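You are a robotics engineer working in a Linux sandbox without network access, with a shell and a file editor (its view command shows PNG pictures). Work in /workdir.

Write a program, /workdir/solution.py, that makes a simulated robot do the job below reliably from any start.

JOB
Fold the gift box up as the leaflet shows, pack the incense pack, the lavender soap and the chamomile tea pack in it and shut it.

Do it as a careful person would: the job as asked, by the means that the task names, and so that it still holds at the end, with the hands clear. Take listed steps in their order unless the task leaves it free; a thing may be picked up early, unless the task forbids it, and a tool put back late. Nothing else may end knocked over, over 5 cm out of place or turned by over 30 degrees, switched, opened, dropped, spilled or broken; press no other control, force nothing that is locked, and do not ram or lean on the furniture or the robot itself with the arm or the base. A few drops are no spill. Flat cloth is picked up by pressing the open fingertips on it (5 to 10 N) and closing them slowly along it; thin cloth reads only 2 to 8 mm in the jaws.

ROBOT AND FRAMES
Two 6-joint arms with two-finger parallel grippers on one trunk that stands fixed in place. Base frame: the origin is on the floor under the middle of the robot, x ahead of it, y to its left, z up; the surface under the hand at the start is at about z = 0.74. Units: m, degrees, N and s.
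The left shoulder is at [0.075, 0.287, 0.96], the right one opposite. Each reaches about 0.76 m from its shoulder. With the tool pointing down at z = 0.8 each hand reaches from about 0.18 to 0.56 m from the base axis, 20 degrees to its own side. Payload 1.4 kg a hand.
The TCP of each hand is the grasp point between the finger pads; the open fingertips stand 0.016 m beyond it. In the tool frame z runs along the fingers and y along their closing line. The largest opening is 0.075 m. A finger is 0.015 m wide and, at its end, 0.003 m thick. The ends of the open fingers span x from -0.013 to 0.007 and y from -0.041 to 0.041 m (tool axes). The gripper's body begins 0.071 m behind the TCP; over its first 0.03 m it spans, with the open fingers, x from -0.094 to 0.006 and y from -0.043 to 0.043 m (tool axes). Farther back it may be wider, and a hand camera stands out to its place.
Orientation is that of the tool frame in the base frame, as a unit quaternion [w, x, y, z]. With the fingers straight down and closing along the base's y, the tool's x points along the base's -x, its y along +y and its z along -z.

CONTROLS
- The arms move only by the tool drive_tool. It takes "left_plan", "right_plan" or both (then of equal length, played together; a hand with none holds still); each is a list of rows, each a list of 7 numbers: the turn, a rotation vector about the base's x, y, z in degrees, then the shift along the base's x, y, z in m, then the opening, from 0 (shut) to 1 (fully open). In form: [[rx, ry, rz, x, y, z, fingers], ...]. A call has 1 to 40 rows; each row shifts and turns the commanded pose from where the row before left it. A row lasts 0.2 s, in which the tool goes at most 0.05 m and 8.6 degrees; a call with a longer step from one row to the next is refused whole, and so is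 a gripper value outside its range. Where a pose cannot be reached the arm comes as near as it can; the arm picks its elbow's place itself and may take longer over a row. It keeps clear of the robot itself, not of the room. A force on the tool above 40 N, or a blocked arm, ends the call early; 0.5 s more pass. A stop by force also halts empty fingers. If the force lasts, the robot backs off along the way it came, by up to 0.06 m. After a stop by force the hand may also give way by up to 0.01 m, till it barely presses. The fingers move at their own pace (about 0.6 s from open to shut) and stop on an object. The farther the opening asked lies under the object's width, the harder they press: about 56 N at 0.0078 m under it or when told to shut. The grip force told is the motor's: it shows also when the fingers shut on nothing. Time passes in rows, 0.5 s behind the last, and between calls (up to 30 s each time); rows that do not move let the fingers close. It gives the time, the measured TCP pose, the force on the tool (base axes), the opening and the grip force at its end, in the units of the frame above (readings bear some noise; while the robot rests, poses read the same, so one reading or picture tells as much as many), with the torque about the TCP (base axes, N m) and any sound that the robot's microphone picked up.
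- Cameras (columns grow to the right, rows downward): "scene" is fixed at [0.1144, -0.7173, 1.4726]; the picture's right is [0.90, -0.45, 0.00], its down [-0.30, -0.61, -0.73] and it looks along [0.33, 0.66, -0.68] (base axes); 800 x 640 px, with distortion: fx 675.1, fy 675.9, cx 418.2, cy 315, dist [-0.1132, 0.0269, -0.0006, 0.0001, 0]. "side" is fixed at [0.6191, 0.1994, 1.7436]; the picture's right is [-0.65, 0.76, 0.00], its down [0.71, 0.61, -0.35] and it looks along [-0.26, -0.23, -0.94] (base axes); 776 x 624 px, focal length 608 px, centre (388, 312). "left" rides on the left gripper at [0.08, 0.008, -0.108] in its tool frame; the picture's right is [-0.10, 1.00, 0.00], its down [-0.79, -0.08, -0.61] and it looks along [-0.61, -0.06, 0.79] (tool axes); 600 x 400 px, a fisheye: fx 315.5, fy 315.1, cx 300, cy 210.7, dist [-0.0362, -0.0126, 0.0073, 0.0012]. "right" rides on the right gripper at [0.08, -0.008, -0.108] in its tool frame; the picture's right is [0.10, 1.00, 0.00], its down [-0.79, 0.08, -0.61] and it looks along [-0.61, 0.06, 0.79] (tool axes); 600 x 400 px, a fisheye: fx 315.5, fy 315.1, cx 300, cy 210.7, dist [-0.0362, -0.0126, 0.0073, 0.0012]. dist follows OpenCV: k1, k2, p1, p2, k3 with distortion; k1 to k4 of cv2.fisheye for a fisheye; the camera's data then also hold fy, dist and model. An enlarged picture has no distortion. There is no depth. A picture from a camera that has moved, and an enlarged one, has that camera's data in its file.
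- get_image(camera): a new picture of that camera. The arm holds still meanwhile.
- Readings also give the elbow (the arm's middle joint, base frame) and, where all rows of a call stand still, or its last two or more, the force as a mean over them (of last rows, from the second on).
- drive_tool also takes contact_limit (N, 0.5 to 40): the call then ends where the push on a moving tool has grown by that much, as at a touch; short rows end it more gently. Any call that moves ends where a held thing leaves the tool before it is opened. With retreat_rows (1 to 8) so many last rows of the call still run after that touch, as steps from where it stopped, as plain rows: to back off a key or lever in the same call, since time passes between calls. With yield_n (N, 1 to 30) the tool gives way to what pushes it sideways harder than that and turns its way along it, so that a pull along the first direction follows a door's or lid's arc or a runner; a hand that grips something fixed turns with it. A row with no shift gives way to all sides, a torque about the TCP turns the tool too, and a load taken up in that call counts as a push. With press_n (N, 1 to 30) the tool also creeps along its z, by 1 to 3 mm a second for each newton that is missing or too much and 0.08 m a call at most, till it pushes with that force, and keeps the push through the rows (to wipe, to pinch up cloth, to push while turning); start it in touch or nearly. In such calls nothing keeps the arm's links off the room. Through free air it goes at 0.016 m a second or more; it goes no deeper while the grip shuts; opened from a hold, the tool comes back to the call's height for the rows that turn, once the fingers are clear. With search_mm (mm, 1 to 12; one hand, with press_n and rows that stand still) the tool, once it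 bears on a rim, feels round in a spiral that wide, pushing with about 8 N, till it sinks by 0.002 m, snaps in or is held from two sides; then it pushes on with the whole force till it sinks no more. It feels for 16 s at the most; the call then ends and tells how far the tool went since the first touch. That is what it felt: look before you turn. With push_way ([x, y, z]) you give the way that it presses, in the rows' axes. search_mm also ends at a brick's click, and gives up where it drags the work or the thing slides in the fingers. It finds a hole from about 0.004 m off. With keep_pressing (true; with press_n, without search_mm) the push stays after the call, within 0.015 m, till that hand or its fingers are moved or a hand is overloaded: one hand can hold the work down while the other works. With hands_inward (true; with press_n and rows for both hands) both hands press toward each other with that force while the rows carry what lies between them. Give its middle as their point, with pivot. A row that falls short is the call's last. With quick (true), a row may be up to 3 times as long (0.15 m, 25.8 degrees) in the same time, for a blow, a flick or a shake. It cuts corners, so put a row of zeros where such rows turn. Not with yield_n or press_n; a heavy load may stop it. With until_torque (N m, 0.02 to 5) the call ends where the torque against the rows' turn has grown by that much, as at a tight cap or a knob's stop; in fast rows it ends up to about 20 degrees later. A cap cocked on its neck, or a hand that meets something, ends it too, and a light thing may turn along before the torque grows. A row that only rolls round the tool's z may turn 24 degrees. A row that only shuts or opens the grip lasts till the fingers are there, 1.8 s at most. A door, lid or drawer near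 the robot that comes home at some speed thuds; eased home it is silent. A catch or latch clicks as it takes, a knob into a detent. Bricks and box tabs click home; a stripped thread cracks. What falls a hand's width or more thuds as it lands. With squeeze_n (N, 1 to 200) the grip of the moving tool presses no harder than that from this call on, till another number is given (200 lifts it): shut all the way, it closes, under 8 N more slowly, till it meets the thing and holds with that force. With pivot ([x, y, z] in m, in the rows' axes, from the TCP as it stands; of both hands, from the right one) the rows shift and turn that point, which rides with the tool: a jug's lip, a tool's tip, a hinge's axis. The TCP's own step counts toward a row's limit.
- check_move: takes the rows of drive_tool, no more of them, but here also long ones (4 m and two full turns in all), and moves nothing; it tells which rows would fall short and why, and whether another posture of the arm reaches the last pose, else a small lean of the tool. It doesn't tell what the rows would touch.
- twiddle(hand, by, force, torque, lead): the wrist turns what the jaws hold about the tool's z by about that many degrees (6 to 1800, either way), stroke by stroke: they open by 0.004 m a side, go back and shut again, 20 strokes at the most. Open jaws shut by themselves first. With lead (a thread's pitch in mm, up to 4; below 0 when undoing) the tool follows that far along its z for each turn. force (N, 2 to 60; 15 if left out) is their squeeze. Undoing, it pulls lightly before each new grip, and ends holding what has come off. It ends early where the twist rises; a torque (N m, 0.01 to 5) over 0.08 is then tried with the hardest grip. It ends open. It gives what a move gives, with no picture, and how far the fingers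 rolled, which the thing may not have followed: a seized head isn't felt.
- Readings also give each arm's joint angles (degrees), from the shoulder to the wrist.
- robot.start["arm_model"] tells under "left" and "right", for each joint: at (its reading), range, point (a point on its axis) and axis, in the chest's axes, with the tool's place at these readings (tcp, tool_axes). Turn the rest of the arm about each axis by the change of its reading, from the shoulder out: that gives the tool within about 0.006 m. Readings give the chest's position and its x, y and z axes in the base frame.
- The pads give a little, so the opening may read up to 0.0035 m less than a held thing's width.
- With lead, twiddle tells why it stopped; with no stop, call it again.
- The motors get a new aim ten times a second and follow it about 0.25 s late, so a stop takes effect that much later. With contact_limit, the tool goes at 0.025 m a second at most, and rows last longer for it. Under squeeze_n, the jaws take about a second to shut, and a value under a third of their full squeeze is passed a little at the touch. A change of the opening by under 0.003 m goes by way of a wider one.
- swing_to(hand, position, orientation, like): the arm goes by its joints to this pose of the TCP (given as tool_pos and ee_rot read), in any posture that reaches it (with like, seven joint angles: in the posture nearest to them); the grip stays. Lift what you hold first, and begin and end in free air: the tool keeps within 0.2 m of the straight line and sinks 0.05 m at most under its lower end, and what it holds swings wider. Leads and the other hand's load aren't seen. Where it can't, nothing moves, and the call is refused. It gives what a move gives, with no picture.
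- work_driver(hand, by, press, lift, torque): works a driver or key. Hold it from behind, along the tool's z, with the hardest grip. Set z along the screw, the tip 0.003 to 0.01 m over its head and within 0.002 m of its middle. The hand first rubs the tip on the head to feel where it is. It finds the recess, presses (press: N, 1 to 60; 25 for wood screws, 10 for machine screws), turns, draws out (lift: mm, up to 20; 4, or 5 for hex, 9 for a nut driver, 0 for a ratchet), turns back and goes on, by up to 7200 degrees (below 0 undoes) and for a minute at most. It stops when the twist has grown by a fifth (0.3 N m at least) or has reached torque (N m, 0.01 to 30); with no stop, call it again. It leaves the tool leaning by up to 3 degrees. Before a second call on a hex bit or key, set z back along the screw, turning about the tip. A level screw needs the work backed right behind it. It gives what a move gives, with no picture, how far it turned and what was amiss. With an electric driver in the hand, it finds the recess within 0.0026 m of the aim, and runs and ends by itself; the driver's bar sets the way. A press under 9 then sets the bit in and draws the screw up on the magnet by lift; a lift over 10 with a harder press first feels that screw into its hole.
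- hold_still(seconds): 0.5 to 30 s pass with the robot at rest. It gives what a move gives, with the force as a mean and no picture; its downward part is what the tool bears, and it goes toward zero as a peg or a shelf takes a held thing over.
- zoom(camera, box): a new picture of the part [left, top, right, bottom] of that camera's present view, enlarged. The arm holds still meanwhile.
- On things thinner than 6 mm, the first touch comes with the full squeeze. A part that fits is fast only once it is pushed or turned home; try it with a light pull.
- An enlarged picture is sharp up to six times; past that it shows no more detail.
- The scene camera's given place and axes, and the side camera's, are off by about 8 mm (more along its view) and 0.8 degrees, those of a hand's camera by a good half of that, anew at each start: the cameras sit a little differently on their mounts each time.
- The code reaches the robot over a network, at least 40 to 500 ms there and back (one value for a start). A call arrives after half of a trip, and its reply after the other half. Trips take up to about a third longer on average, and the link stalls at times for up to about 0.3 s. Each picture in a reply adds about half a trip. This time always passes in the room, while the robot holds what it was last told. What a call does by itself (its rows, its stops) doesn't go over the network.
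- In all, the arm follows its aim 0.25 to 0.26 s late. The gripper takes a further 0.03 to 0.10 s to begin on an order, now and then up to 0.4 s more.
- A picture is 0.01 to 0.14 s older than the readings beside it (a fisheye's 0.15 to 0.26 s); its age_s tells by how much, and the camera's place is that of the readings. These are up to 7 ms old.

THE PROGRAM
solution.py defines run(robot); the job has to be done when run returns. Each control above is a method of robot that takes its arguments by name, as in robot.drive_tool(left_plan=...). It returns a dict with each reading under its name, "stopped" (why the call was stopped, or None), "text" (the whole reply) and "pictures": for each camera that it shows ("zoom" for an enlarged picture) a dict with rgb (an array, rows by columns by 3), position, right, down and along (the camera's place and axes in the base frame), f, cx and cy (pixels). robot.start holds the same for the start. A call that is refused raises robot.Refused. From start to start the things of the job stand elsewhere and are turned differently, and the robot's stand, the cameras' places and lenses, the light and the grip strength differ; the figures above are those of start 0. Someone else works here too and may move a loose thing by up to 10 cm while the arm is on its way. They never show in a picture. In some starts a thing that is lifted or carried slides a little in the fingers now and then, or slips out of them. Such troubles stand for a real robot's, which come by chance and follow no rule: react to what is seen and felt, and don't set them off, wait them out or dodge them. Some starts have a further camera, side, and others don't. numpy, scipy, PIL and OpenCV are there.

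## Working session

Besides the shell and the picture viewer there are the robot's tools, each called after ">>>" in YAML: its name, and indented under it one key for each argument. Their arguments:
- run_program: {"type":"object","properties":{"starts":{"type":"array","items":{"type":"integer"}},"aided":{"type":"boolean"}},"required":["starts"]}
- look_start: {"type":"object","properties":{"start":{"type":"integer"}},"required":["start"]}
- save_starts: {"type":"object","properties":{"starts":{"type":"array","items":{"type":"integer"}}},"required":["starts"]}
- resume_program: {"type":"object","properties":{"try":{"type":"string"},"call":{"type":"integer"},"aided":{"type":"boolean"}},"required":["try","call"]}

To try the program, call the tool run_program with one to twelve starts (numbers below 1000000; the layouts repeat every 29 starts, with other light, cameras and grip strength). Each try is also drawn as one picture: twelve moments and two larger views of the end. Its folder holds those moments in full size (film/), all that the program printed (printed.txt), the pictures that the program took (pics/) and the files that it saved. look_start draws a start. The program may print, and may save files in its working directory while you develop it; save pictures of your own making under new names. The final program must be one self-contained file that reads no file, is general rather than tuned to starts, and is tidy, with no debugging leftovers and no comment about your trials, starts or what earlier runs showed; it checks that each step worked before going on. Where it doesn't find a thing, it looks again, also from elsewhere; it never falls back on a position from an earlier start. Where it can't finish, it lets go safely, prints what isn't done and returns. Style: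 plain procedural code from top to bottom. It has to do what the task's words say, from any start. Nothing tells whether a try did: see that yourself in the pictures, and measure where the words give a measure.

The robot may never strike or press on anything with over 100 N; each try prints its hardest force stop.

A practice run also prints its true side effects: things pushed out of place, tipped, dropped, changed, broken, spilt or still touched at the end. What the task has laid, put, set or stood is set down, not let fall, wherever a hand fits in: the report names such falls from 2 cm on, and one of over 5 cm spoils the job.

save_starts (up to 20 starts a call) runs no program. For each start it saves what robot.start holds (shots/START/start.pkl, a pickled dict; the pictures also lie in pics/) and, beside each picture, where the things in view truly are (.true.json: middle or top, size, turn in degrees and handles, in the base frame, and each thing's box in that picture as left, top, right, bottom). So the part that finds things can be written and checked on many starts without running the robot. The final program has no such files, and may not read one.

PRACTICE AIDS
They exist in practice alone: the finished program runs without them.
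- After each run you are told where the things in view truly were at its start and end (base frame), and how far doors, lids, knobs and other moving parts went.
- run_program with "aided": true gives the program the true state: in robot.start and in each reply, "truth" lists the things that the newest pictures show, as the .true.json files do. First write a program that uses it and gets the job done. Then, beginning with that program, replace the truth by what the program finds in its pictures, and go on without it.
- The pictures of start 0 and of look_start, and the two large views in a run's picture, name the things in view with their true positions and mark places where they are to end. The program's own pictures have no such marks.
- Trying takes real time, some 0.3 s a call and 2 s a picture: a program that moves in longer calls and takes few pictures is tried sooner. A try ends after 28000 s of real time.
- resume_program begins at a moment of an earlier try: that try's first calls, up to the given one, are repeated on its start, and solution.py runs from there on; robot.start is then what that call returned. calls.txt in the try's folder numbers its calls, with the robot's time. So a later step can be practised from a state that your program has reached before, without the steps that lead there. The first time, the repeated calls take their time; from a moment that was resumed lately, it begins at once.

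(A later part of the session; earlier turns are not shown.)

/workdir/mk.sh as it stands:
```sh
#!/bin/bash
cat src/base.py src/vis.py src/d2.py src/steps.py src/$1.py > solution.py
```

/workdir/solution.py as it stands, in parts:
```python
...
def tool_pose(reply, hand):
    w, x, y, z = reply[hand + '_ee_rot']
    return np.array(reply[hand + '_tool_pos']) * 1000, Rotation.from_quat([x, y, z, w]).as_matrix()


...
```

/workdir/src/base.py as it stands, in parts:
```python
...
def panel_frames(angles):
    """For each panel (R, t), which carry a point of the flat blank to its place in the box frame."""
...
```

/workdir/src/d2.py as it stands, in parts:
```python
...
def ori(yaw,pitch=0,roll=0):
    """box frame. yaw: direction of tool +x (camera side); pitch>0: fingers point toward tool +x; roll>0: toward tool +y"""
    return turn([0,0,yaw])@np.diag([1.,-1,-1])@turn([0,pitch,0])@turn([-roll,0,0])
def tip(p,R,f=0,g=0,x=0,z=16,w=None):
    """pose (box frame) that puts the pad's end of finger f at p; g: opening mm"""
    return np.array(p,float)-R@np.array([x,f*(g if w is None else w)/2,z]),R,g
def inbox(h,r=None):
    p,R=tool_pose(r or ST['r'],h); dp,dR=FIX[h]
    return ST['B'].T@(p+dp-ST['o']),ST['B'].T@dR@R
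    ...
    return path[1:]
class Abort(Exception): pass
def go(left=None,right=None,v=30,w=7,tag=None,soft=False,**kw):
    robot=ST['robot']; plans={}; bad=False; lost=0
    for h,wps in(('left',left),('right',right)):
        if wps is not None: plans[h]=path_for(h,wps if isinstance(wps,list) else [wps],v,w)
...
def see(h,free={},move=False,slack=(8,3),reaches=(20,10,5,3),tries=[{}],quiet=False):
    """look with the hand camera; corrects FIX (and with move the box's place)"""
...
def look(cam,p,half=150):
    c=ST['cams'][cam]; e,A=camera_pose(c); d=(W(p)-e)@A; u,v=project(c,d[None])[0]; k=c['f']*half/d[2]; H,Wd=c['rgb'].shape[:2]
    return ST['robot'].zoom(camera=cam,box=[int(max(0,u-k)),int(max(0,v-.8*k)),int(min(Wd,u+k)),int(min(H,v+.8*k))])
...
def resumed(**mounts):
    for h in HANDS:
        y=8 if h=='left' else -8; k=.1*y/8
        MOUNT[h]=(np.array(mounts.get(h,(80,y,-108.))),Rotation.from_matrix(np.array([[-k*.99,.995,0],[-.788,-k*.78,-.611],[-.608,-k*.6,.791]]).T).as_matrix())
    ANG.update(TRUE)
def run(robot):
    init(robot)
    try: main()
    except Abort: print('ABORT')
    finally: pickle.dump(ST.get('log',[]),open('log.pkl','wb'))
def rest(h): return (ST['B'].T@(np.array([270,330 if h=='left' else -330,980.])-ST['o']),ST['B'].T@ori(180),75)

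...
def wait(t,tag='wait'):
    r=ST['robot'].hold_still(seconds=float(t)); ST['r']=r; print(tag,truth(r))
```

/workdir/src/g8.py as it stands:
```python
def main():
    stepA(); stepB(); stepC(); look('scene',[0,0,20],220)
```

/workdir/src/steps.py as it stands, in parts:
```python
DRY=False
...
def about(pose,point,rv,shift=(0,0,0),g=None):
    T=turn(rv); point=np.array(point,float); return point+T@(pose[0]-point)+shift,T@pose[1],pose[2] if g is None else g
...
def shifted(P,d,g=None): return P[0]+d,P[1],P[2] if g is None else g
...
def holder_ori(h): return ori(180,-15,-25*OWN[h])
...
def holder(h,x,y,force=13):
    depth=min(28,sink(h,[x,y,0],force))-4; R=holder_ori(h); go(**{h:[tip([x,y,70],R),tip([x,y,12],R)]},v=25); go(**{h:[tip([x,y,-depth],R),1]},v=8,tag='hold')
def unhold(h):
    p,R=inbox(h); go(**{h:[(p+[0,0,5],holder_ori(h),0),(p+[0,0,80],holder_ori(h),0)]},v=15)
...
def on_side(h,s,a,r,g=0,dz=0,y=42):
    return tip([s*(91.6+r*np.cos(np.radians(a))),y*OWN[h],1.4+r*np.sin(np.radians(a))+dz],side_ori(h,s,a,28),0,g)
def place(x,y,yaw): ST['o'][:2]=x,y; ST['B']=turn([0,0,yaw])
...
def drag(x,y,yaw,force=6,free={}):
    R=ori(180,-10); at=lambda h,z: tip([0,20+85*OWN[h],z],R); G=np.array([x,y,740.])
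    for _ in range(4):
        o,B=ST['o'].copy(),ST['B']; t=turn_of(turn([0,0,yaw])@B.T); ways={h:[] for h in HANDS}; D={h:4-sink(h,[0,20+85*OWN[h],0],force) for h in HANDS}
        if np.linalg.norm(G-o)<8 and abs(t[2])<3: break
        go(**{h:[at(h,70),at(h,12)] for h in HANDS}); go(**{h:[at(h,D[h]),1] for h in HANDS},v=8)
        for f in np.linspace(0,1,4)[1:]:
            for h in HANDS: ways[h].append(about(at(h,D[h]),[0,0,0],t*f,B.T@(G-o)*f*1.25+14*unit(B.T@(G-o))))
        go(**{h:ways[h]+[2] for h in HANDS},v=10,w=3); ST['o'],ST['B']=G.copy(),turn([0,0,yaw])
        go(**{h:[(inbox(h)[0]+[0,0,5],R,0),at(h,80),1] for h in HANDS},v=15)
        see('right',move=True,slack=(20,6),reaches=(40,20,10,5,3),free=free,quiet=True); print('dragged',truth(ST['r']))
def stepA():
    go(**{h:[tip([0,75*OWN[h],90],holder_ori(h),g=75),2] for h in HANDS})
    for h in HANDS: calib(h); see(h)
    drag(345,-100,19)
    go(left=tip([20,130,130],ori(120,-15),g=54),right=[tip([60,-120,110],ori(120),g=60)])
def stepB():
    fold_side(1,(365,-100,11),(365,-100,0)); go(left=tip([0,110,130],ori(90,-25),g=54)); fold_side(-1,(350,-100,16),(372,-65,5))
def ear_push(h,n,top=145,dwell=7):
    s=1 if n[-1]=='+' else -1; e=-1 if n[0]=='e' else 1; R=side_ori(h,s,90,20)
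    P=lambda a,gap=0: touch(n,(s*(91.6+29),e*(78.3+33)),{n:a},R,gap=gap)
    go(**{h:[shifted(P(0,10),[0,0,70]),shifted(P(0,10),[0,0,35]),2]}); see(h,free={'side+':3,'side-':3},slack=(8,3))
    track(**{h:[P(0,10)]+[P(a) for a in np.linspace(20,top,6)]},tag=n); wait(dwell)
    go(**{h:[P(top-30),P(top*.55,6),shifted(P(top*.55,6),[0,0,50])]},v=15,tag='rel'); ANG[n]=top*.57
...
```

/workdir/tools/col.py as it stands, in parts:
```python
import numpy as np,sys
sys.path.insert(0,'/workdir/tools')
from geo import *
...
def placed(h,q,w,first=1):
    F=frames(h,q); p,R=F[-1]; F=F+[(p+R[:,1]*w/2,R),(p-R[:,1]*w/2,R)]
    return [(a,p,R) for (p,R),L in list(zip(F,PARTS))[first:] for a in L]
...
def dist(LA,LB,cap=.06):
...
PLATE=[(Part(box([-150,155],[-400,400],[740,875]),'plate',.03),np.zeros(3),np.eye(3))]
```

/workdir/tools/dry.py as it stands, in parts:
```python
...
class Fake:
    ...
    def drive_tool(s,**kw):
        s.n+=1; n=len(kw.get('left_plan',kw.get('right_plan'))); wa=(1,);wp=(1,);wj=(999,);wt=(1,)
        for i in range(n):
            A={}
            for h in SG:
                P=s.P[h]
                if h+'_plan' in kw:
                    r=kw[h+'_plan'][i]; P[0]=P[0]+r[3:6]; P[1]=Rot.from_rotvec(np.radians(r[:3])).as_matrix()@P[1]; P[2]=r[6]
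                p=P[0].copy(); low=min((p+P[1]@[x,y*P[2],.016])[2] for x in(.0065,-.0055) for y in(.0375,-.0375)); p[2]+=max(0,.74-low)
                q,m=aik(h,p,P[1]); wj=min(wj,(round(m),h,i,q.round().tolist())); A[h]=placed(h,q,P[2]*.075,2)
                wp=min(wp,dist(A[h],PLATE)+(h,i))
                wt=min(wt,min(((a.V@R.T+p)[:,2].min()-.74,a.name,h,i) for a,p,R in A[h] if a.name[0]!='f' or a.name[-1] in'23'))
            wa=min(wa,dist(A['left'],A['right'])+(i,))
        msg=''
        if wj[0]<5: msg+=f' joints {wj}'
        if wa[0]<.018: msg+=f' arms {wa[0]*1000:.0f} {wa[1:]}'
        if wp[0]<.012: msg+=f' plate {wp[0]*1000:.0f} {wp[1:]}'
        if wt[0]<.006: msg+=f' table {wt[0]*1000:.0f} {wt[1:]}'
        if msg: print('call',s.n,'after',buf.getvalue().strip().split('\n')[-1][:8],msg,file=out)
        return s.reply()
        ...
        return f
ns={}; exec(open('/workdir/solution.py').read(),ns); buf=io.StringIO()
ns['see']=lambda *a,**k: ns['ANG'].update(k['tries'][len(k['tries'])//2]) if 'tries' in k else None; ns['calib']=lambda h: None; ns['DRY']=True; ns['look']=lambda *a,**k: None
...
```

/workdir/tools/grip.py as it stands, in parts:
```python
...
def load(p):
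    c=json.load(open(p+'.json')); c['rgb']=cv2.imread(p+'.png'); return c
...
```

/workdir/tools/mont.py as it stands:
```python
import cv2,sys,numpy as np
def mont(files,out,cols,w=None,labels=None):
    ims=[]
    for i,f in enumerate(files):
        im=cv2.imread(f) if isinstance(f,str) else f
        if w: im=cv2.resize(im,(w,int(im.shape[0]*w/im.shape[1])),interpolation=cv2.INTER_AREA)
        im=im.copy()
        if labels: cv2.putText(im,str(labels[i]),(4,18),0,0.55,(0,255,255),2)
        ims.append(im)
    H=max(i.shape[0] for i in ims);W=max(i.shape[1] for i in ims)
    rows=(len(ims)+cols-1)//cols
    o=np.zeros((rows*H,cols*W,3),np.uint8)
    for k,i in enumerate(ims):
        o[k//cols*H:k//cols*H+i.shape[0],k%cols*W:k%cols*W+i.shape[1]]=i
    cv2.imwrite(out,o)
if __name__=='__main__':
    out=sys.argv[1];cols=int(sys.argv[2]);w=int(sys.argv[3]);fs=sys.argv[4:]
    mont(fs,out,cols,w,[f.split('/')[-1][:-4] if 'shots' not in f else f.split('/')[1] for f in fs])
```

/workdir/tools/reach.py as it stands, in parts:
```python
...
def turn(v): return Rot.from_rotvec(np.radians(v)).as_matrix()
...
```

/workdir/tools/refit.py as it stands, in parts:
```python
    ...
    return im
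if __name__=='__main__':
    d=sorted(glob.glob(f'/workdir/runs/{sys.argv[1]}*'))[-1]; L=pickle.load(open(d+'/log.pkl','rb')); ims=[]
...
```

>>> run_program:
  starts: [5]
  aided: true

```text
start 5: the program ran to its end; ended at 301 s after 149 calls; force stops 0; side effects: none; picture: runs/046_start5/film.png
truly, at the start (base frame, m): gift box middle [0.361, -0.039, 0.741], turned 6.0 degrees; incense pack middle [0.547, -0.284, 0.75], turned -116.0 degrees; gift box inside top [0.361, -0.037, 0.743], turned 6.0 degrees; lavender soap middle [0.608, 0.24, 0.75], turned -173.0 degrees; chamomile tea pack middle [0.499, 0.307, 0.75], turned -33.0 degrees; gift box wall top middle [0.374, -0.172, 0.741], turned to -0.0 degrees (shut 90.0, open 0.0); gift box front wall middle [0.371, -0.144, 0.741], turned to -0.0 degrees (shut 90.0, open 0.0); gift box inner wall middle [0.377, -0.198, 0.741], turned to 0.0 degrees (shut 90.0, open 0.0); gift box left front ear middle [0.257, -0.157, 0.741], turned to -0.0 degrees (shut 90.0, open 0.0); gift box right front ear middle [0.487, -0.135, 0.741], turned to -0.0 degrees (shut 90.0, open 0.0); gift box left side middle [0.246, -0.051, 0.741], turned to 0.0 degrees (shut 90.0, open 0.0); gift box right side middle [0.476, -0.028, 0.741], turned to 0.0 degrees (shut 90.0, open 0.0); gift box back wall middle [0.35, 0.066, 0.741], turned to -0.0 degrees (shut 90.0, open 0.0); gift box left back ear middle [0.236, 0.054, 0.741], turned to 0.0 degrees (shut 90.0, open 0.0); gift box right back ear middle [0.465, 0.077, 0.741], turned to 0.0 degrees (shut 90.0, open 0.0); gift box lid flap middle [0.331, 0.262, 0.741], turned to 0.0 degrees (shut 90.0, open 0.0)
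truly, at the end (base frame, m): gift box middle [0.414, -0.09, 0.741], turned -1.0 degrees; incense pack middle [0.547, -0.284, 0.75], turned -116.0 degrees; gift box inside top [0.414, -0.089, 0.743], turned -1.0 degrees; lavender soap middle [0.608, 0.24, 0.75], turned -173.0 degrees; chamomile tea pack middle [0.499, 0.307, 0.75], turned -33.0 degrees; gift box back wall middle [0.416, 0.015, 0.742], turned to 0.0 degrees (shut 90.0, open 0.0); gift box left side middle [0.322, -0.089, 0.766], turned to 88.3 degrees (shut 90.0, open 0.0); gift box lid middle [0.418, 0.116, 0.742], turned to -0.0 degrees (shut 90.0, open 0.0); gift box right back ear middle [0.514, 0.012, 0.765], turned to -13.0 degrees (shut 90.0, open 0.0); gift box front wall middle [0.412, -0.196, 0.742], turned to 0.2 degrees (shut 90.0, open 0.0); gift box left front ear middle [0.317, -0.196, 0.765], turned to -5.1 degrees (shut 90.0, open 0.0); gift box right side middle [0.506, -0.092, 0.766], turned to 87.7 degrees (shut 90.0, open 0.0); gift box right lid wing middle [0.523, 0.117, 0.742], turned to 0.4 degrees (shut 90.0, open 0.0); gift box left back ear middle [0.325, 0.016, 0.765], turned to 2.0 degrees (shut 90.0, open 0.0); gift box wall top middle [0.412, -0.224, 0.742], turned to 0.7 degrees (shut 90.0, open 0.0); gift box right front ear middle [0.504, -0.199, 0.766], turned to 1.8 degrees (shut 90.0, open 0.0)
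truly, parts that move: gift box wall top turns from 90 (shut) to 0 (open) degrees: -0 at the start, -0.5 to 1 on the way, 0.7 at the end; gift box front wall turns from 90 (shut) to 0 (open) degrees: -0 at the start, -7.3 to 0.8 on the way, 0.2 at the end; gift box inner wall turns from 90 (shut) to 0 (open) degrees: 0 at the start, 0 to 1.7 on the way, 1.1 at the end; gift box left front ear turns from 90 (shut) to 0 (open) degrees: -0 at the start, -28.4 to 0.7 on the way, -5.1 at the end; gift box right front ear turns from 90 (shut) to 0 (open) degrees: -0 at the start, -27.8 to 16.5 on the way, 1.8 at the end; gift box left side turns from 90 (shut) to 0 (open) degrees: 0 at the start, 0 to 148.4 on the way, 88.3 at the end; gift box right side turns from 90 (shut) to 0 (open) degrees: 0 at the start, -0.1 to 148.1 on the way, 87.7 at the end; gift box back wall turns from 90 (shut) to 0 (open) degrees: -0 at the start, -0.6 to 3.4 on the way, 0 at the end
-4 6] a3 F[-0 -1 2] T[ 28 -27  3] w1.9 g57 tip[-107  40  27] | box [364, -107, 746] y3 t3 side-73.2 ear--1.0 front-1.1 back2.7 wing-1.0
mine    l e[ 8 -2 6] a3 F[ 1 -1 1] T[ 35 -23 11] w1.9 g57 tip[-106  41  26] | box [366, -103, 746] y4 t3 front-7.2
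off     r e[10 -5 3] a3 F[-0 0 -2] T[-1 0 -6] w60.3 g0 tip[ -49 -235 113] | box [366, -103, 745] y4 t3 front-1.7
 see l 44/57 rms0.42 d[-5.  1. -0.] t[ 2.  0. -1.] side-74.8(73)
r 25
to150   l e[ 3 -6 15] a1 F[-1 1 7] T[ 32 -80 11] w2.7 g57 tip[-67 36 22] | box [357, -99, 746] y16 t3 side-145.0 ear--14.7 rear--15.6
wait box [356, -99, 746] y15 t3 side-148.3 ear--28.3 rear--28.9
rel     l e[-4 -0 -3] a1 F[-0 1 0] T[-0 -5 2] w39.8 g0 tip[-95 42 73] | box [370, -62, 742] y4 t0 side-88.3 ear--13.3 rear--13.6 front-0.6 back0.3
 see l 82/97 rms0.30 d[ 2. -3.  2.] t[-2. -1. -0.] side+85.0(88) side-83.5(88)
 see l 101/108 rms0.26 d[1. 9. 0.] t[ 0.  0. -0.] side+85.1(88) side-84.3(88)
hold    l e[ 1 -8 15] a3 F[-2 3 7] T[7 2 3] w0.0 g44 tip[ 1 37 4] | box [374, -68, 741] y4 t0 
 see r 84/107 rms0.33 d[ 1.  1. -1.] t[0. 0. 1.] side+84.9(88) side-84.8(88)
ear-    r e[-64 -61 20] a23 F[-5 -6 13] T[-34 23  3] w0.0 g42 tip[-111 -106  45] | box [375, -68, 742] y4 t0 side-69.8 ear--11.9
wait box [375, -68, 742] y4 t0 
rel     r e[ 8 -4 2] a4 F[ 3 -0 -0] T[5 2 2] w0.0 g42 tip[ -58 -108  85] | box [375, -68, 741] y4 t0 side-85.1 ear--5.0
 see r 73/85 rms0.42 d[-2.  5. -1.] t[ 0. -1.  0.] side+84.6(88) side-84.1(85)
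ear+    r e[26 -8 11] a1 F[-1 -1 2] T[-3 -7 0] w0.0 g42 tip[ 66 -55 36] | box [372, -69, 741] y2 t0 side+127.4 ear+0.3 inner1.1
wait box [372, -69, 741] y2 t0 
rel     r e[ 8 -4 2] a4 F[-4 -1 -1] T[ 4 -2 2] w0.0 g41 tip[ 73 -109  85] | box [371, -70, 741] y1 t0 side+88.1 ear+1.9
hold    r e[12 -6 11] a4 F[-3 -0 5] T[-0 6 1] w0.0 g42 tip[ 12 -25  5] | box [371, -70, 741] y1 t0 
 see l 53/67 rms0.35 d[-8. -2.  0.] t[-0.  0.  3.] side+86.1(88) side-83.5(85)
rear-   l e[-3 -0 -0] a1 F[-1 2 1] T[ 3 8 -5] w0.0 g44 tip[-66 54 34] | box [414, -91, 741] y-1 t0 side-88.4 rear-2.1 front0.2
wait box [414, -91, 741] y-1 t0 
rel     l e[-4 0 -4] a1 F[-3 2 -1] T[-5 -7 4] w0.0 g44 tip[-71 106 80] | box [414, -91, 741] y-1 t0 
 see l 15/25 rms0.49 d[-8. -0.  2.] t[-2.  3. -2.] side+86.1(88) side-83.9(88)
rear+   l e[-3 0 1] a1 F[-1 1 0] T[ 1 -3 -3] w0.0 g44 tip[66 58 33] | box [414, -90, 741] y-1 t0 
wait box [414, -90, 741] y-1 t0 
rel     l e[-5 1 -4] a1 F[-2 0 -2] T[-4 -6 -1] w0.0 g44 tip[ 59 106 79] | box [414, -90, 741] y-1 t0
```

```bash
cd /workdir
grep -n "" runs/046_start5/calls.txt | awk '{printf "%s:%s%s ", $1,$2,substr($4,1,1)}' | sed 's/[0-9]*:\([0-9]*:\)/\1/g' | cut -c1-1500; echo; head -30 runs/046_start5/printed.txt | cut -c1-190; ls runs/046_start5/film; python3 tools/mont.py v/a.jpg 3 560 $(ls runs/046_start5/film/* | sed -n '7,9p') $(ls runs/046_start5/pics/*.png | tail -5 | head -3)
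```

```text
1:4.4d 2:4.6g 3:5.4g 4:5.9g 5:6.6g 6:9.2d 7:10.6d 8:14.5d 9:16.9d 10:17.2g 11:18.9d 12:20.5d 13:22.7d 14:25.1d 15:25.4g 16:27.2d 17:28.8d 18:30.8d 19:33.2d 20:33.6g 21:35.4d 22:37.0d 23:39.0d 24:41.5d 25:41.8g 26:44.9d 27:47.5d 28:47.8g 29:49.3d 30:50.5d 31:51.7d 32:52.0g 33:53.5d 34:54.8d 35:56.0d 36:57.8d 37:59.4d 38:60.7d 39:61.9d 40:62.2g 41:63.7d 42:64.9d 43:66.1d 44:68.0d 45:69.8d 46:73.6d 47:76.8d 48:77.1g 49:78.6d 50:80.3d 51:81.7d 52:83.0d 53:84.9d 54:86.0d 55:89.4d 56:89.8g 57:91.7d 58:93.1d 59:96.9d 60:107.7h 61:111.1d 62:115.3d 63:115.6g 64:117.7d 65:120.5d 66:120.8g 67:122.3d 68:123.5d 69:124.7d 70:125.0g 71:126.4d 72:127.6d 73:128.9d 74:130.7d 75:132.6d 76:136.4d 77:139.1d 78:139.5g 79:140.9d 80:142.5d 81:144.0d 82:145.3d 83:146.9d 84:147.9d 85:151.3d 86:151.7g 87:153.2d 88:155.1d 89:158.9d 90:169.7h 91:173.2d 92:177.9d 93:178.2g 94:183.0d 95:183.3g 96:185.3d 97:186.9d 98:190.9d 99:193.8d 100:194.1g 101:196.0d 102:197.4d 103:199.0d 104:200.5d 105:201.8d 106:203.4d 107:204.8d 108:212.7h 109:215.2d 110:218.1d 111:218.3g 112:220.3d 113:221.9d 114:223.3d 115:224.7d 116:226.3d 117:227.7d 118:229.2d 119:237.0h 120:239.7d 121:241.9d 122:245.3d 123:247.1d 124:248.7d 125:250.3d 126:253.2d 127:253.5g 128:255.6d 129:257.0d 130:258.4d 131:259.9d 132:261.3d 133:262.7d 134:264.1d 135:271.9h 136:274.3d 137:277.1d 138:277.4g 139:279.5d 140:280.9d 141:282.1d 142:283.5d 143:284.9d 144:286.4d 145:287.7d 146:295.5h 147:298.0d 148:300.2d 149:300.6z 

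mount left [  78.4    6.4 -109.4] 0.46
 see l 126/126 rms0.23 d[1. 0. 1.] t[ 0. -2. -2.]
mount right [  77.3   -5.7 -105.3] 0.55
 see r 151/155 rms0.30 d[ 1. -2.  3.] t[ 2. -2.  4.]
dragged box [355, -91, 742] y12 t0 
dragged box [351, -97, 742] y13 t0 
dragged box [349, -99, 742] y13 t0 
dragged box [347, -99, 741] y14 t0 
down    r e[ 0 -1 10] a0 F[ 1 -1 6] T[-5 15 3] w43.5 g0 tip[ 113 -140  2] | box [347, -99, 742] y14 t0 
down    r e[ 1 -0 8] a0 F[-3 1 4] T[-10 -9 -3] w42.8 g0 tip[ 114 -142  -0] | box [347, -99, 742] y14 t0 
pinch   r e[ 1 -1 8] a0 F[-2 -0 3] T[-3 -0 0] w31.7 g57 tip[ 114 -142  -0] | box [349, -100, 742] y14 t0 
roll    r e[6 2 9] a3 F[1 0 5] T[ 26 24 -16] w31.6 g57 tip[ 114 -139  18] | box [348, -102, 741] y18 t0 side+53.0 ear+1.0
 see l 71/84 rms0.46 d[ 3. -9. -1.] t[-1. -1. -3.] side+50.2(53) side--0.1(0)
  lost 2 4
pinch   l e[-5 -1 1] a1 F[-5 5 1] T[-8 18 -3] w2.1 g57 tip[106 43 24] | box [355, -101, 742] y18 t0 side+65.8 ear+-1.1
mine    l e[-4 -1 1] a1 F[-2 1 0] T[-12 26 -2] w2.1 g58 tip[107 44 25] | box [355, -101, 742] y18 t0 
off     r e[5 1 8] a2 F[ 1 -1 -2] T[-2 -6 -6] w60.2 g0 tip[ -55 -228 118] | box [355, -101, 742] y18 t0 
 see l 45/51 rms0.29 d[-0. -1. -1.] t[ 0. -0. -0.] side+68.0(66)
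r 23
to150   l e[ 6 -13 17] a3 F[-1 1 6] T[ 8 84 -23] w2.6 g57 tip[77 28 22] | box [369, -110, 746] y13 t3 side+144.0 ear+-13.0 rear+-12.9 back0.8
wait box [370, -108, 745] y14 t2 side+148.1 ear+-27.8 rear-0.8 rear+-27.8
rel     l e[ 4 2 -6] a1 F[ 1 0 -2] T[0 1 1] w40.1 g0 tip[95 44 71] | box [368, -102, 742] y4 t0 side+88.1 ear+-13.1 rear+-13.1 back-0.2
 see l 56/60 rms0.34 d[-5.  2. -0.] t[ 0.  1. -1.] side+85.3(88) side-0.5(0)
down    r e[ 6 1 15] a2 F[-4 -1 12] T[-11 -34 -10] w42.7 g0 tip[-115 -141  -0] | box [368, -102, 742] y4 t0 side-1.2
pinch   r e[10 1 14] a3 F[-2 -2 12] T[-11 -7 -4] w32.5 g57 tip[-111 -141  -0] | box [368, -102, 742] y4 t0 
roll    r e[9 1 9] a3 F[-4 1 1] T[ 3 -30 15] w32.4 g57 tip[-110 -141  19] | box [370, -101, 744] y4 t1 side-49.4 ear--2.5
 see l 85/109 rms0.56 d[-8. -2. -1.] t[0. 0. 5.] side+85.4(88) side-49.4(49)
  lost 2 4
pinch   l e[ 7 -4 6] a3 F[-0 -1 2] T[ 28 -27  3] w1.9 g57 tip[-107  40  27] | box [364, -107, 746] y3 t3 side-73.2 ear--1.0 front-1.1 back2.7 wing-1.0
mine    l e[ 8 -2 6] a3 F[ 1 -1 1] T[ 35 -23 11] w1.9 g57 tip[-106  41  26] | box [366, -103, 746] y4 t3 front-7.2
00_0s.png
01_17s.png
02_36s.png
03_54s.png
04_74s.png
05_92s.png
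06_122s.png
07_144s.png
08_183s.png
09_218s.png
10_264s.png
11_301s.png
```

View /workdir/v/a.jpg

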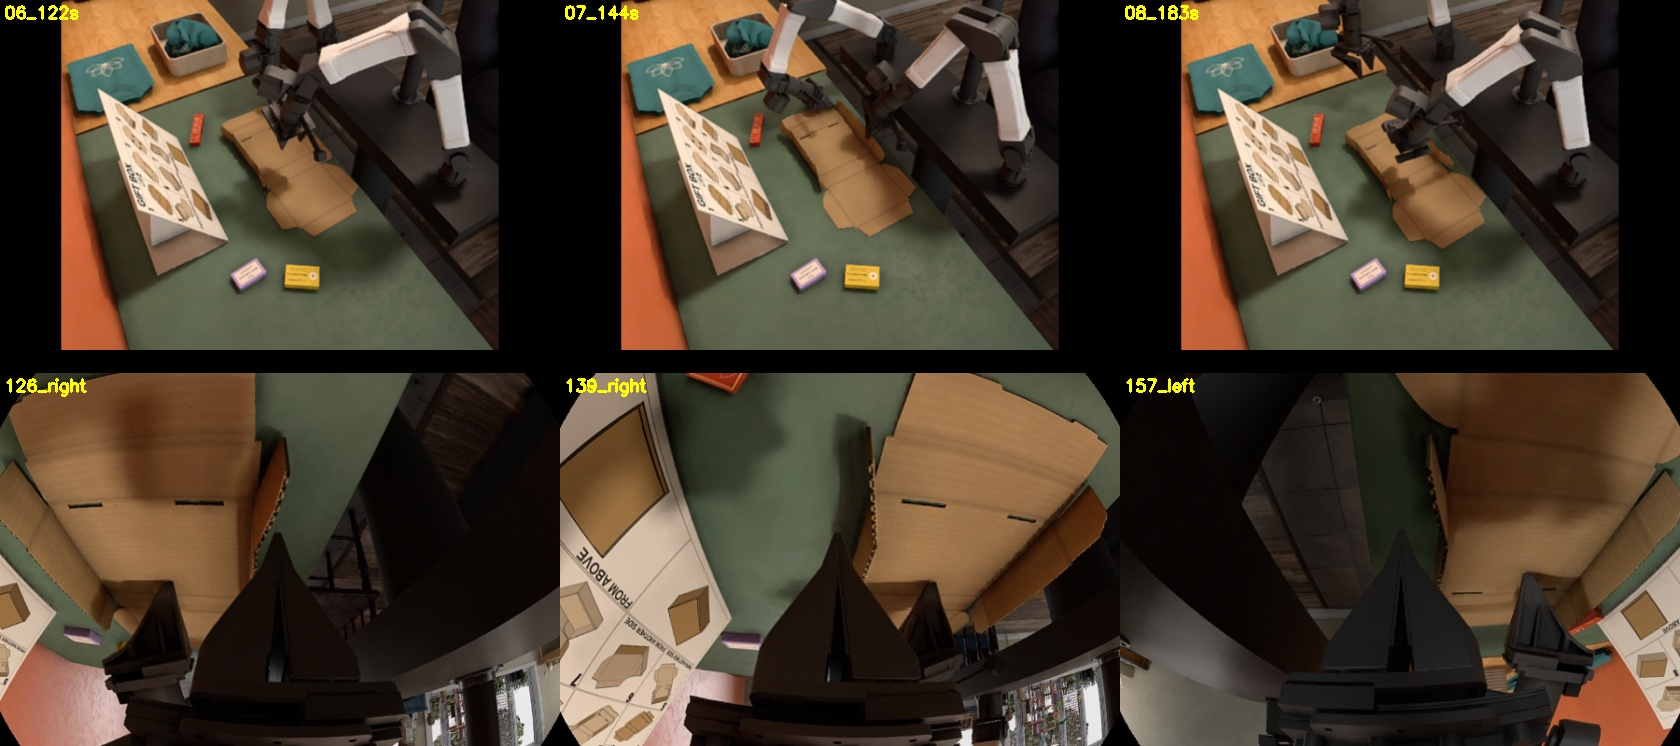

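```bash
cd /workdir; python3 - <<'E'
s=open('src/steps.py').read()
a=s.index('def ear_push')
s=s[:a]+'''def on_ear(n,a,away,g=0,z=29,skew=0):
    s=1 if n[-1]=='+' else -1; e=-1 if n[0]=='e' else 1; d=e*90+s*e*a; r=30 if away else 38
    return tip(np.array([s*92.6,e*78.3,z])+r*turn([0,0,d])@X,ori(d+180*away+s*e*skew),0,g)
def fold_ear(h,n,away,top=138,skew=0):
    a=ANG[n]; go(**{h:[on_ear(n,a,away,40,75,skew),on_ear(n,a,away,40,60,skew),1]},w=8)
    see(h,free={'side+':2,'side-':2,n:5},slack=(8,3)); a=ANG[n]
    go(**{h:[on_ear(n,a,away,40,58,skew),on_ear(n,a,away,40,29,skew),1]},v=15); r=go(**{h:[0.,3]},tag=n)
    if not DRY and not 1<r[h+'_grip_width']*1000<5: raise Abort()
    go(**{h:[on_ear(n,b,away) for b in np.linspace(a+skew,top,9)]+[2]},w=7,tag='turned'); wait(8)
    go(**{h:[on_ear(n,b,away) for b in np.linspace(top,85,4)[1:]]+[24.,2,on_ear(n,85,away,24,70)]},w=7,tag='rel'); ANG[n]=.59*top
def stepC():
    for n in('ear+','ear-','rear+','rear-'): ANG[n]=-13
    go(left=[tip([0,150,120],ori(135,-15),g=60),tip([0,235,80],holder_ori('left'),g=60)]); holder('left',0,235,7)
    go(right=tip([60,-130,100],ori(200),g=40))
    fold_ear('right','ear+',0); fold_ear('right','ear-',1,skew=15)
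    go(right=tip([-70,40,90],ori(250),g=40)); fold_ear('right','rear-',1)
    go(right=[tip([-20,-60,100],ori(180),g=40),tip([0,-140,80],holder_ori('right'))]); holder('right',0,-150,7); unhold('left')
    go(left=tip([70,150,90],ori(120),g=40)); fold_ear('left','rear+',0); unhold('right')
def tilt_pose(s,t,g=0,z=24,dz=0):
    return about(tip([s*92.3,-42,z],ori(90,-25),0,g),[0,-81.5,0],[t,0,0],[0,0,dz])
def stepD(s=1,top=55):
    h='right'; go(left=rest('left'),right=[tip([s*60,-80,110],ori(130),g=40),tilt_pose(s,0,40,62),1])
    see(h,free={'side+':2,'side-':2},slack=(8,3),move=True)
    go(right=[tilt_pose(s,0,40,58),tilt_pose(s,0,40),1],v=15); r=go(right=[0.,3],tag='side')
    if not DRY and not 1<r[h+'_grip_width']*1000<5: raise Abort()
    go(right=[tilt_pose(s,t,dz=-3) for t in np.linspace(0,top,6)]+[2],w=4,tag='tilt'); look('scene',[0,0,50],260); wait(5)
    go(right=[tilt_pose(s,t) for t in np.linspace(top,0,6)]+[1,40.,2,tilt_pose(s,0,40,70)],w=4,tag='rel'); ANG['front']=22
def chain_pose(f,t,i,r,e,g,gap=3,dy=0):
    R,p=panel_frames({'front':f,'top':t,'inner':i})['inner']
    return tip(R@[0,-136.5-r,-1.4-gap]+p+[0,dy,0],ori(180,-10,90-e),1,g)
def stepE():
    h='right'; go(left=[tip([0,60,120],holder_ori('left'))],right=[tip([0,-130,130],ori(150),g=40),tip([0,-215,80],ori(180,-10,30),g=40),1])
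    see(h,free={'front':8},slack=(8,3),move=True); holder('left',0,15,10); f=ANG['front']
    go(right=[shifted(chain_pose(f,0,0,28,55,0,18),[0,-35,0]),chain_pose(f,0,0,28,55,0,14),1],v=15,tag='under')
    for a in((40,5,5,26,55,0,2,3),(60,12,8,25,58,10,2,6),(78,22,12,25,62,35,2,9),(90,35,15,25,65,50,2,12),(90,48,35,26,65,50,1,10),(90,60,55,28,65,50,0,6),(90,72,68,30,70,48,0,2)):
        go(right=[chain_pose(*a),1],v=10,tag=str(a[0]+a[1]+a[2]))
    look('scene',[0,-60,30],150); unhold('left')
    go(right=[tip([0,-78.3,19],ori(180,-10,8),0,30),tip([0,-78.3,17],ori(180,-10,0),0,14),0.,4],v=6,w=4,tag='shut')
    go(right=[40.,2,tip([0,-78.3,80],ori(180,-10),0,40)],tag='open'); look('scene',[0,-60,30],150)
'''
open('src/steps.py','w').write(s)
open('src/g8.py','w').write('''def main():
    stepA(); stepB(); stepC(); stepD(); stepE()
''')
E
./mk.sh g8; python3 tools/dry.py 5
```

```text
call 22 after r 20  table 1 ('hand1', 'left', 12)
call 42 after r 20  table 3 ('hand1', 'left', 12)
call 81 after rel       joints (0, 'right', 15, [31.0, 55.0, 60.0, 76.0, 112.0, 118.0])
call 82 after rel       joints (0, 'right', 0, [31.0, 56.0, 61.0, 75.0, 112.0, 118.0])
call 83 after rel       joints (0, 'right', 0, [31.0, 58.0, 64.0, 69.0, 112.0, 118.0])
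call 84 after side      joints (0, 'right', 0, [31.0, 58.0, 64.0, 69.0, 112.0, 118.0])
call 86 after wait box  joints (0, 'right', 15, [31.0, 58.0, 64.0, 69.0, 112.0, 118.0])
dry ok 6 t0 
```

```bash
cd /workdir; sed -i 's/(350,-100,16),(372,-65,5))/(350,-100,16),(360,-100,16))/' src/steps.py; ./mk.sh g8; python3 tools/dry.py 5; cat > src/g9.py <<'E'
def main():
    resumed(); h='left'; ANG.update({'side+':88,'side-':88}); GR[h]=0.
    see(h,free={'side+':2,'side-':2},slack=(12,4)); q,Q=inbox(h); r=(q+16*Q[:,2])[2]-1.4-3; print(r); place(360,-100,16)
    go(left=[on_side(h,-1,88,r,0,3),1,on_side(h,-1,88,r,0,-1),1,40.,2,on_side(h,-1,90,75,40),1],v=12,w=3,tag='rel')
    see(h,free={'side+':2,'side-':2},slack=(12,4),move=True)
    stepC(); stepD(); stepE()
E
./mk.sh g9
```

```text
call 22 after r 20  table 1 ('hand1', 'left', 12)
call 42 after r 20  table 3 ('hand1', 'left', 12)
call 47 after rel       plate -4 ('hand3', 'plate', 'left', 3)
call 48 after rel       plate -4 ('hand3', 'plate', 'left', 0)
call 49 after hold      plate -4 ('hand3', 'plate', 'left', 0)
call 50 after hold      plate -4 ('hand3', 'plate', 'left', 0)
call 51 after hold      plate -4 ('hand3', 'plate', 'left', 0)
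call 52 after hold      plate -4 ('hand3', 'plate', 'left', 0)
call 53 after ear+      plate -4 ('hand3', 'plate', 'left', 0)
call 55 after wait box  plate -4 ('hand3', 'plate', 'left', 0)
call 56 after rel       plate -4 ('hand3', 'plate', 'left', 0)
call 57 after rel       plate -4 ('hand3', 'plate', 'left', 0)
call 58 after rel       plate -4 ('hand3', 'plate', 'left', 0)
call 59 after ear-      plate -4 ('hand3', 'plate', 'left', 0)
call 61 after wait box  plate -4 ('hand3', 'plate', 'left', 0)
call 62 after rel       plate -4 ('hand3', 'plate', 'left', 0)
call 63 after rel       plate -5 ('f+2', 'plate', 'right', 5)
call 64 after rel       plate -6 ('f+2', 'plate', 'right', 2)
call 65 after rel       plate -4 ('hand3', 'plate', 'left', 0)
call 66 after rear-     plate -4 ('hand3', 'plate', 'left', 0)
call 68 after wait box  plate -4 ('hand3', 'plate', 'left', 0)
call 69 after rel       plate -4 ('hand3', 'plate', 'left', 0)
call 70 after rel       plate -4 ('hand3', 'plate', 'left', 0)
call 71 after rel       plate -4 ('hand3', 'plate', 'left', 0)
call 72 after hold      plate -4 ('hand3', 'plate', 'left', 0)
dry ok 6 t0 
```

>>> resume_program:
  try: "runs/046_start5"
  call: 91
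  aided: true

```text
start 5: the program ran to its end; ended at 180 s after 5 calls; force stops 0; side effects: none; picture: runs/047_start5/film.png
truly, at the start (base frame, m): gift box middle [0.361, -0.039, 0.741], turned 6.0 degrees; incense pack middle [0.547, -0.284, 0.75], turned -116.0 degrees; gift box inside top [0.361, -0.037, 0.743], turned 6.0 degrees; lavender soap middle [0.608, 0.24, 0.75], turned -173.0 degrees; chamomile tea pack middle [0.499, 0.307, 0.75], turned -33.0 degrees; gift box wall top middle [0.374, -0.172, 0.741], turned to -0.0 degrees (shut 90.0, open 0.0); gift box front wall middle [0.371, -0.144, 0.741], turned to -0.0 degrees (shut 90.0, open 0.0); gift box inner wall middle [0.377, -0.198, 0.741], turned to 0.0 degrees (shut 90.0, open 0.0); gift box left front ear middle [0.257, -0.157, 0.741], turned to -0.0 degrees (shut 90.0, open 0.0); gift box right front ear middle [0.487, -0.135, 0.741], turned to -0.0 degrees (shut 90.0, open 0.0); gift box left side middle [0.246, -0.051, 0.741], turned to 0.0 degrees (shut 90.0, open 0.0); gift box right side middle [0.476, -0.028, 0.741], turned to 0.0 degrees (shut 90.0, open 0.0); gift box back wall middle [0.35, 0.066, 0.741], turned to -0.0 degrees (shut 90.0, open 0.0); gift box left back ear middle [0.236, 0.054, 0.741], turned to 0.0 degrees (shut 90.0, open 0.0); gift box right back ear middle [0.465, 0.077, 0.741], turned to 0.0 degrees (shut 90.0, open 0.0); gift box lid flap middle [0.331, 0.262, 0.741], turned to 0.0 degrees (shut 90.0, open 0.0)
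truly, at the end (base frame, m): gift box middle [0.355, -0.099, 0.741], turned 15.0 degrees; incense pack middle [0.547, -0.284, 0.75], turned -116.0 degrees; gift box inside top [0.354, -0.097, 0.743], turned 15.0 degrees; lavender soap middle [0.608, 0.24, 0.75], turned -173.0 degrees; chamomile tea pack middle [0.499, 0.307, 0.75], turned -33.0 degrees; gift box lid middle [0.3, 0.1, 0.742], turned to -0.0 degrees (shut 90.0, open 0.0); gift box lid flap middle [0.275, 0.192, 0.741], turned to 0.0 degrees (shut 90.0, open 0.0); gift box left lid wing middle [0.198, 0.075, 0.742], turned to 0.0 degrees (shut 90.0, open 0.0); gift box right lid wing middle [0.401, 0.131, 0.742], turned to 0.1 degrees (shut 90.0, open 0.0); gift box back wall middle [0.327, 0.003, 0.742], turned to 0.0 degrees (shut 90.0, open 0.0); gift box inner wall middle [0.397, -0.253, 0.742], turned to 0.2 degrees (shut 90.0, open 0.0); gift box left front ear middle [0.272, -0.233, 0.742], turned to -0.0 degrees (shut 90.0, open 0.0); gift box wall top middle [0.39, -0.227, 0.742], turned to -0.2 degrees (shut 90.0, open 0.0); gift box right back ear middle [0.438, 0.033, 0.742], turned to 0.2 degrees (shut 90.0, open 0.0); gift box left back ear middle [0.216, -0.028, 0.742], turned to 0.1 degrees (shut 90.0, open 0.0); gift box front wall middle [0.383, -0.201, 0.742], turned to 0.1 degrees (shut 90.0, open 0.0)
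truly, parts that move: gift box wall top turns from 90 (shut) to 0 (open) degrees: -0 at the start, -0.2 to -0 on the way, -0.2 at the end; gift box front wall turns from 90 (shut) to 0 (open) degrees: -0 at the start, -0.1 to 0.1 on the way, 0.1 at the end; gift box inner wall turns from 90 (shut) to 0 (open) degrees: 0 at the start, 0 to 0.2 on the way, 0.2 at the end; gift box left front ear turns from 90 (shut) to 0 (open) degrees: -0 at the start, -0.1 to -0 on the way, -0 at the end; gift box right front ear turns from 90 (shut) to 0 (open) degrees: -0 at the start, -0 to -0 on the way, -0 at the end; gift box left side turns from 90 (shut) to 0 (open) degrees: 0 at the start, -0.2 to 0.1 on the way, 0 at the end; gift box right side turns from 90 (shut) to 0 (open) degrees: 0 at the start, 0 to 0.2 on the way, 0.2 at the end; gift box back wall turns from 90 (shut) to 0 (open) degrees: -0 at the start, -0.1 to -0 on the way, 0 at the end
 see l 21/28 rms0.37 d[-2. -3.  0.] t[-1. -1. -1.] side+88.0(0) side-88.1(0)
16.666687335969996
rel     l e[-1 3 -3] a1 F[-0 0 -1] T[-1 1 0] w39.7 g0 tip[-93 45 74] | box [355, -99, 741] y15 t0 
 see l 41/47 rms0.36 d[ 1. -5.  0.] t[ 0. -1.  0.] side+88.0(0) side-88.4(0)
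STOPPED None ["left (row 4: the arm would meet the robot's body; short by 0.019 m and 0.0 degrees)"]
        l e[0 0 0] a0 F[ 1 -0 1] T[ 2 -1 -2] w0.0 g44 tip[ -0 237 34] | box [355, -99, 741] y15 t0 
ABORT
```

```bash
cd /workdir; cat > tools/scan.py <<'E'
"""scan.py 'code' 'grid' : dry-runs code for each box pose (cx,cy,yaw) in grid, prints worst margins"""
import sys,pickle,json,io,contextlib,itertools
sys.path.insert(0,'/workdir/tools')
from col import *
from multiprocessing import Pool
d0=pickle.load(open('/workdir/shots/5/start.pkl','rb')); d0['truth']=json.load(open('/workdir/shots/5/pics/000_scene.true.json'))['things']
class Fake:
    class Refused(Exception): pass
    def __init__(s,d,buf):
        s.start=d; s.buf=buf; s.n=0; s.w={k:(99,) for k in('joint','arms','plate','table')}; s.skip=1
        s.P={h:[np.array(d[h+'_tool_pos']),Rot.from_quat(np.array(d[h+'_ee_rot'])[[1,2,3,0]]).as_matrix(),1.] for h in SG}
    def reply(s):
        r=dict(s.start); r['text']='time_s'; r['stopped']=None
        for h,(p,R,g) in s.P.items():
            r[h+'_tool_pos']=list(p); r[h+'_ee_rot']=list(Rot.from_matrix(R).as_quat()[[3,0,1,2]]); r[h+'_grip_width']=g*.075
        return r
    def drive_tool(s,**kw):
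        s.n+=1; n=len(kw.get('left_plan',kw.get('right_plan')))
        def note(k,v,*a): s.w[k]=min(s.w[k],(round(v),s.n,*a))
        for i in range(n):
            A={}; mv=0
            for h in SG:
                P=s.P[h]
                if h+'_plan' in kw:
                    r=kw[h+'_plan'][i]; P[0]=P[0]+r[3:6]; P[1]=Rot.from_rotvec(np.radians(r[:3])).as_matrix()@P[1]; P[2]=r[6]
            if s.n<=s.skip or (n-1-i)%3: continue
            for h in SG:
                P=s.P[h]; p=P[0].copy(); low=min((p+P[1]@[x,y*P[2],.016])[2] for x in(.0065,-.0055) for y in(.0375,-.0375)); p[2]+=max(0,.74-low)
                q,m=aik(h,p,P[1]); A[h]=placed(h,q,P[2]*.075,2)
                if h+'_plan' not in kw: continue
                note('joint',m,h[0],' '.join(str(int(v)) for v in q)); e=dist(A[h],PLATE,.03); note('plate',e[0]*1000,h[0],e[1])
                note('table',min((a.V@R.T+p)[:,2].min()-.74 for a,p,R in A[h] if a.name[0]!='f' or a.name[-1] in'23')*1000,h[0])
            e=dist(A['left'],A['right'],.03); note('arms',e[0]*1000,e[1],e[2])
        return s.reply()
    def __getattr__(s,k):
        def f(**kw): return s.reply()
        return f
def one(b):
    d=dict(d0); d['truth']=[{**d0['truth'][0],'centre':[b[0]/1000,b[1]/1000,.741],'yaw':b[2]}]
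    ns={}; exec(open('/workdir/solution.py').read(),ns); buf=io.StringIO()
    ns['see']=lambda *a,**k: None; ns['calib']=lambda h: None; ns['DRY']=True; ns['look']=ns['zoom']=lambda *a,**k: None; ns['B']=b
    F=Fake(d,buf)
    with contextlib.redirect_stdout(buf): ns['init'](F); exec(sys.argv[1],ns)
    w=F.w; return min(w['joint'][0],w['arms'][0]-5,w['plate'][0]),b,w
if __name__=='__main__':
    res=sorted(Pool(2).map(one,list(itertools.product(*eval(sys.argv[2])))),key=lambda t:-t[0])
    for m,b,w in res[:int(sys.argv[3]) if len(sys.argv)>3 else 5]: print(m,b,*[f"{k}{v}".replace("'","").replace(', ',',') for k,v in w.items()])
E
python3 - <<'E'
s=open('/workdir/src/steps.py').read()
s=s.replace("tip([0,235,80],holder_ori('left'),g=60)]); holder('left',0,235,7)","tip([55,240,80],holder_ori('left'),g=60)]); holder('left',55,240,7)")
open('/workdir/src/steps.py','w').write(s)
s=open('/workdir/src/d2.py').read()
s=s.replace("class Abort(Exception): pass","""class Abort(Exception): pass
LOG=[]; say=print
def print(*a):
    LOG.append(f"{ST.get('r',{}).get('time_s',0):.0f} "+' '.join(map(str,a)))""")
s=s.replace("    finally: pickle.dump(ST.get('log',[]),open('log.pkl','wb'))","    finally: pickle.dump(ST.get('log',[]),open('log.pkl','wb')); open('log.txt','w').write('\\n'.join(LOG)+'\\n'); say(LOG[-1])")
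open('/workdir/src/d2.py','w').write(s)
E
./mk.sh g8; time python3 tools/scan.py 'stepC()' '[(360,375,390),(-130,-100),(4,12)]'; python3 tools/scan.py 'stepD()' '[(360,375,390),(-130,-100),(4,12)]' 3;  python3 tools/scan.py 'stepD(-1)' '[(360,375,390),(-130,-100),(4,12)]' 3; python3 tools/scan.py 'ANG["front"]=22;stepE()' '[(360,375,390),(-130,-100),(4,12)]' 3
```

```text
18 (375, -100, 12) joint(18,26,l,38 57 52 70 90 -45) arms(30,2,,) plate(19,16,r,f+2) table(37,3,l)
16 (360, -100, 4) joint(16,26,l,39 59 48 71 90 -52) arms(30,2,,) plate(26,16,r,f+1) table(37,3,l)
13 (390, -100, 12) joint(13,30,l,36 64 41 74 89 43) arms(30,2,,) plate(28,17,r,f+1) table(37,3,l)
10 (375, -100, 4) joint(10,30,l,37 67 35 77 90 36) arms(30,2,,) plate(30,2,l,) table(37,3,l)
8 (375, -130, 12) joint(8,30,l,40 68 33 78 90 47) arms(30,2,,) plate(19,16,r,f+2) table(37,3,l)
15 (390, -130, 12) joint(15,2,r,23 51 70 63 114 102) arms(30,2,,) plate(30,2,r,) table(47,4,r)
14 (375, -130, 12) joint(14,2,r,24 48 76 60 114 103) arms(30,2,,) plate(30,2,r,) table(47,4,r)
13 (360, -130, 12) joint(13,2,r,25 45 81 58 114 104) arms(30,2,,) plate(30,2,r,) table(47,4,r)
7 (390, -130, 12) joint(7,2,r,31 18 126 43 113 111) arms(30,2,,) plate(30,2,r,) table(47,4,r)
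5 (375, -130, 12) joint(5,2,r,32 16 129 43 113 112) arms(30,2,,) plate(30,2,r,) table(47,4,r)
3 (360, -130, 12) joint(3,2,r,34 14 132 43 112 114) arms(30,2,,) plate(30,2,r,) table(47,4,r)
25 (360, -130, 4) joint(44,4,r,-21 36 106 44 56 -30) arms(30,2,,) plate(30,2,l,) table(37,3,l)
25 (360, -130, 12) joint(35,4,r,-18 43 93 53 57 -36) arms(30,2,,) plate(30,2,l,) table(37,3,l)
25 (360, -100, 4) joint(49,4,r,-17 34 110 39 55 -25) arms(30,2,,) plate(30,2,l,) table(37,3,l)
real	0m4.546s
user	0m7.553s
sys	0m0.333s
```

```bash
cd /workdir; sed -i 's/(350,-100,16),(360,-100,16))/(350,-100,16),(372,-105,13))/; s/abs(t\[2\])<3: break/abs(t[2])<7: break/; s/np.linalg.norm(G-o)<8/np.linalg.norm(G-o)<12/; s/drag(345,-100,19)/drag(340,-100,20)/' src/steps.py; ./mk.sh g8; python3 tools/dry.py 5; cat > tools/L <<'E'
#!/bin/bash
# tools/L [from-pattern] : log of the newest run
d=$(ls -d /workdir/runs/* | tail -1); sed -n "/${1:-.}/,\$p" $d/log.txt | cut -c1-${2:-170}
E
chmod +x tools/L
```

```text
call 22 after   table 1 ('hand1', 'left', 12)
call 42 after   table 3 ('hand1', 'left', 12)
dry ok 6 t0 
```

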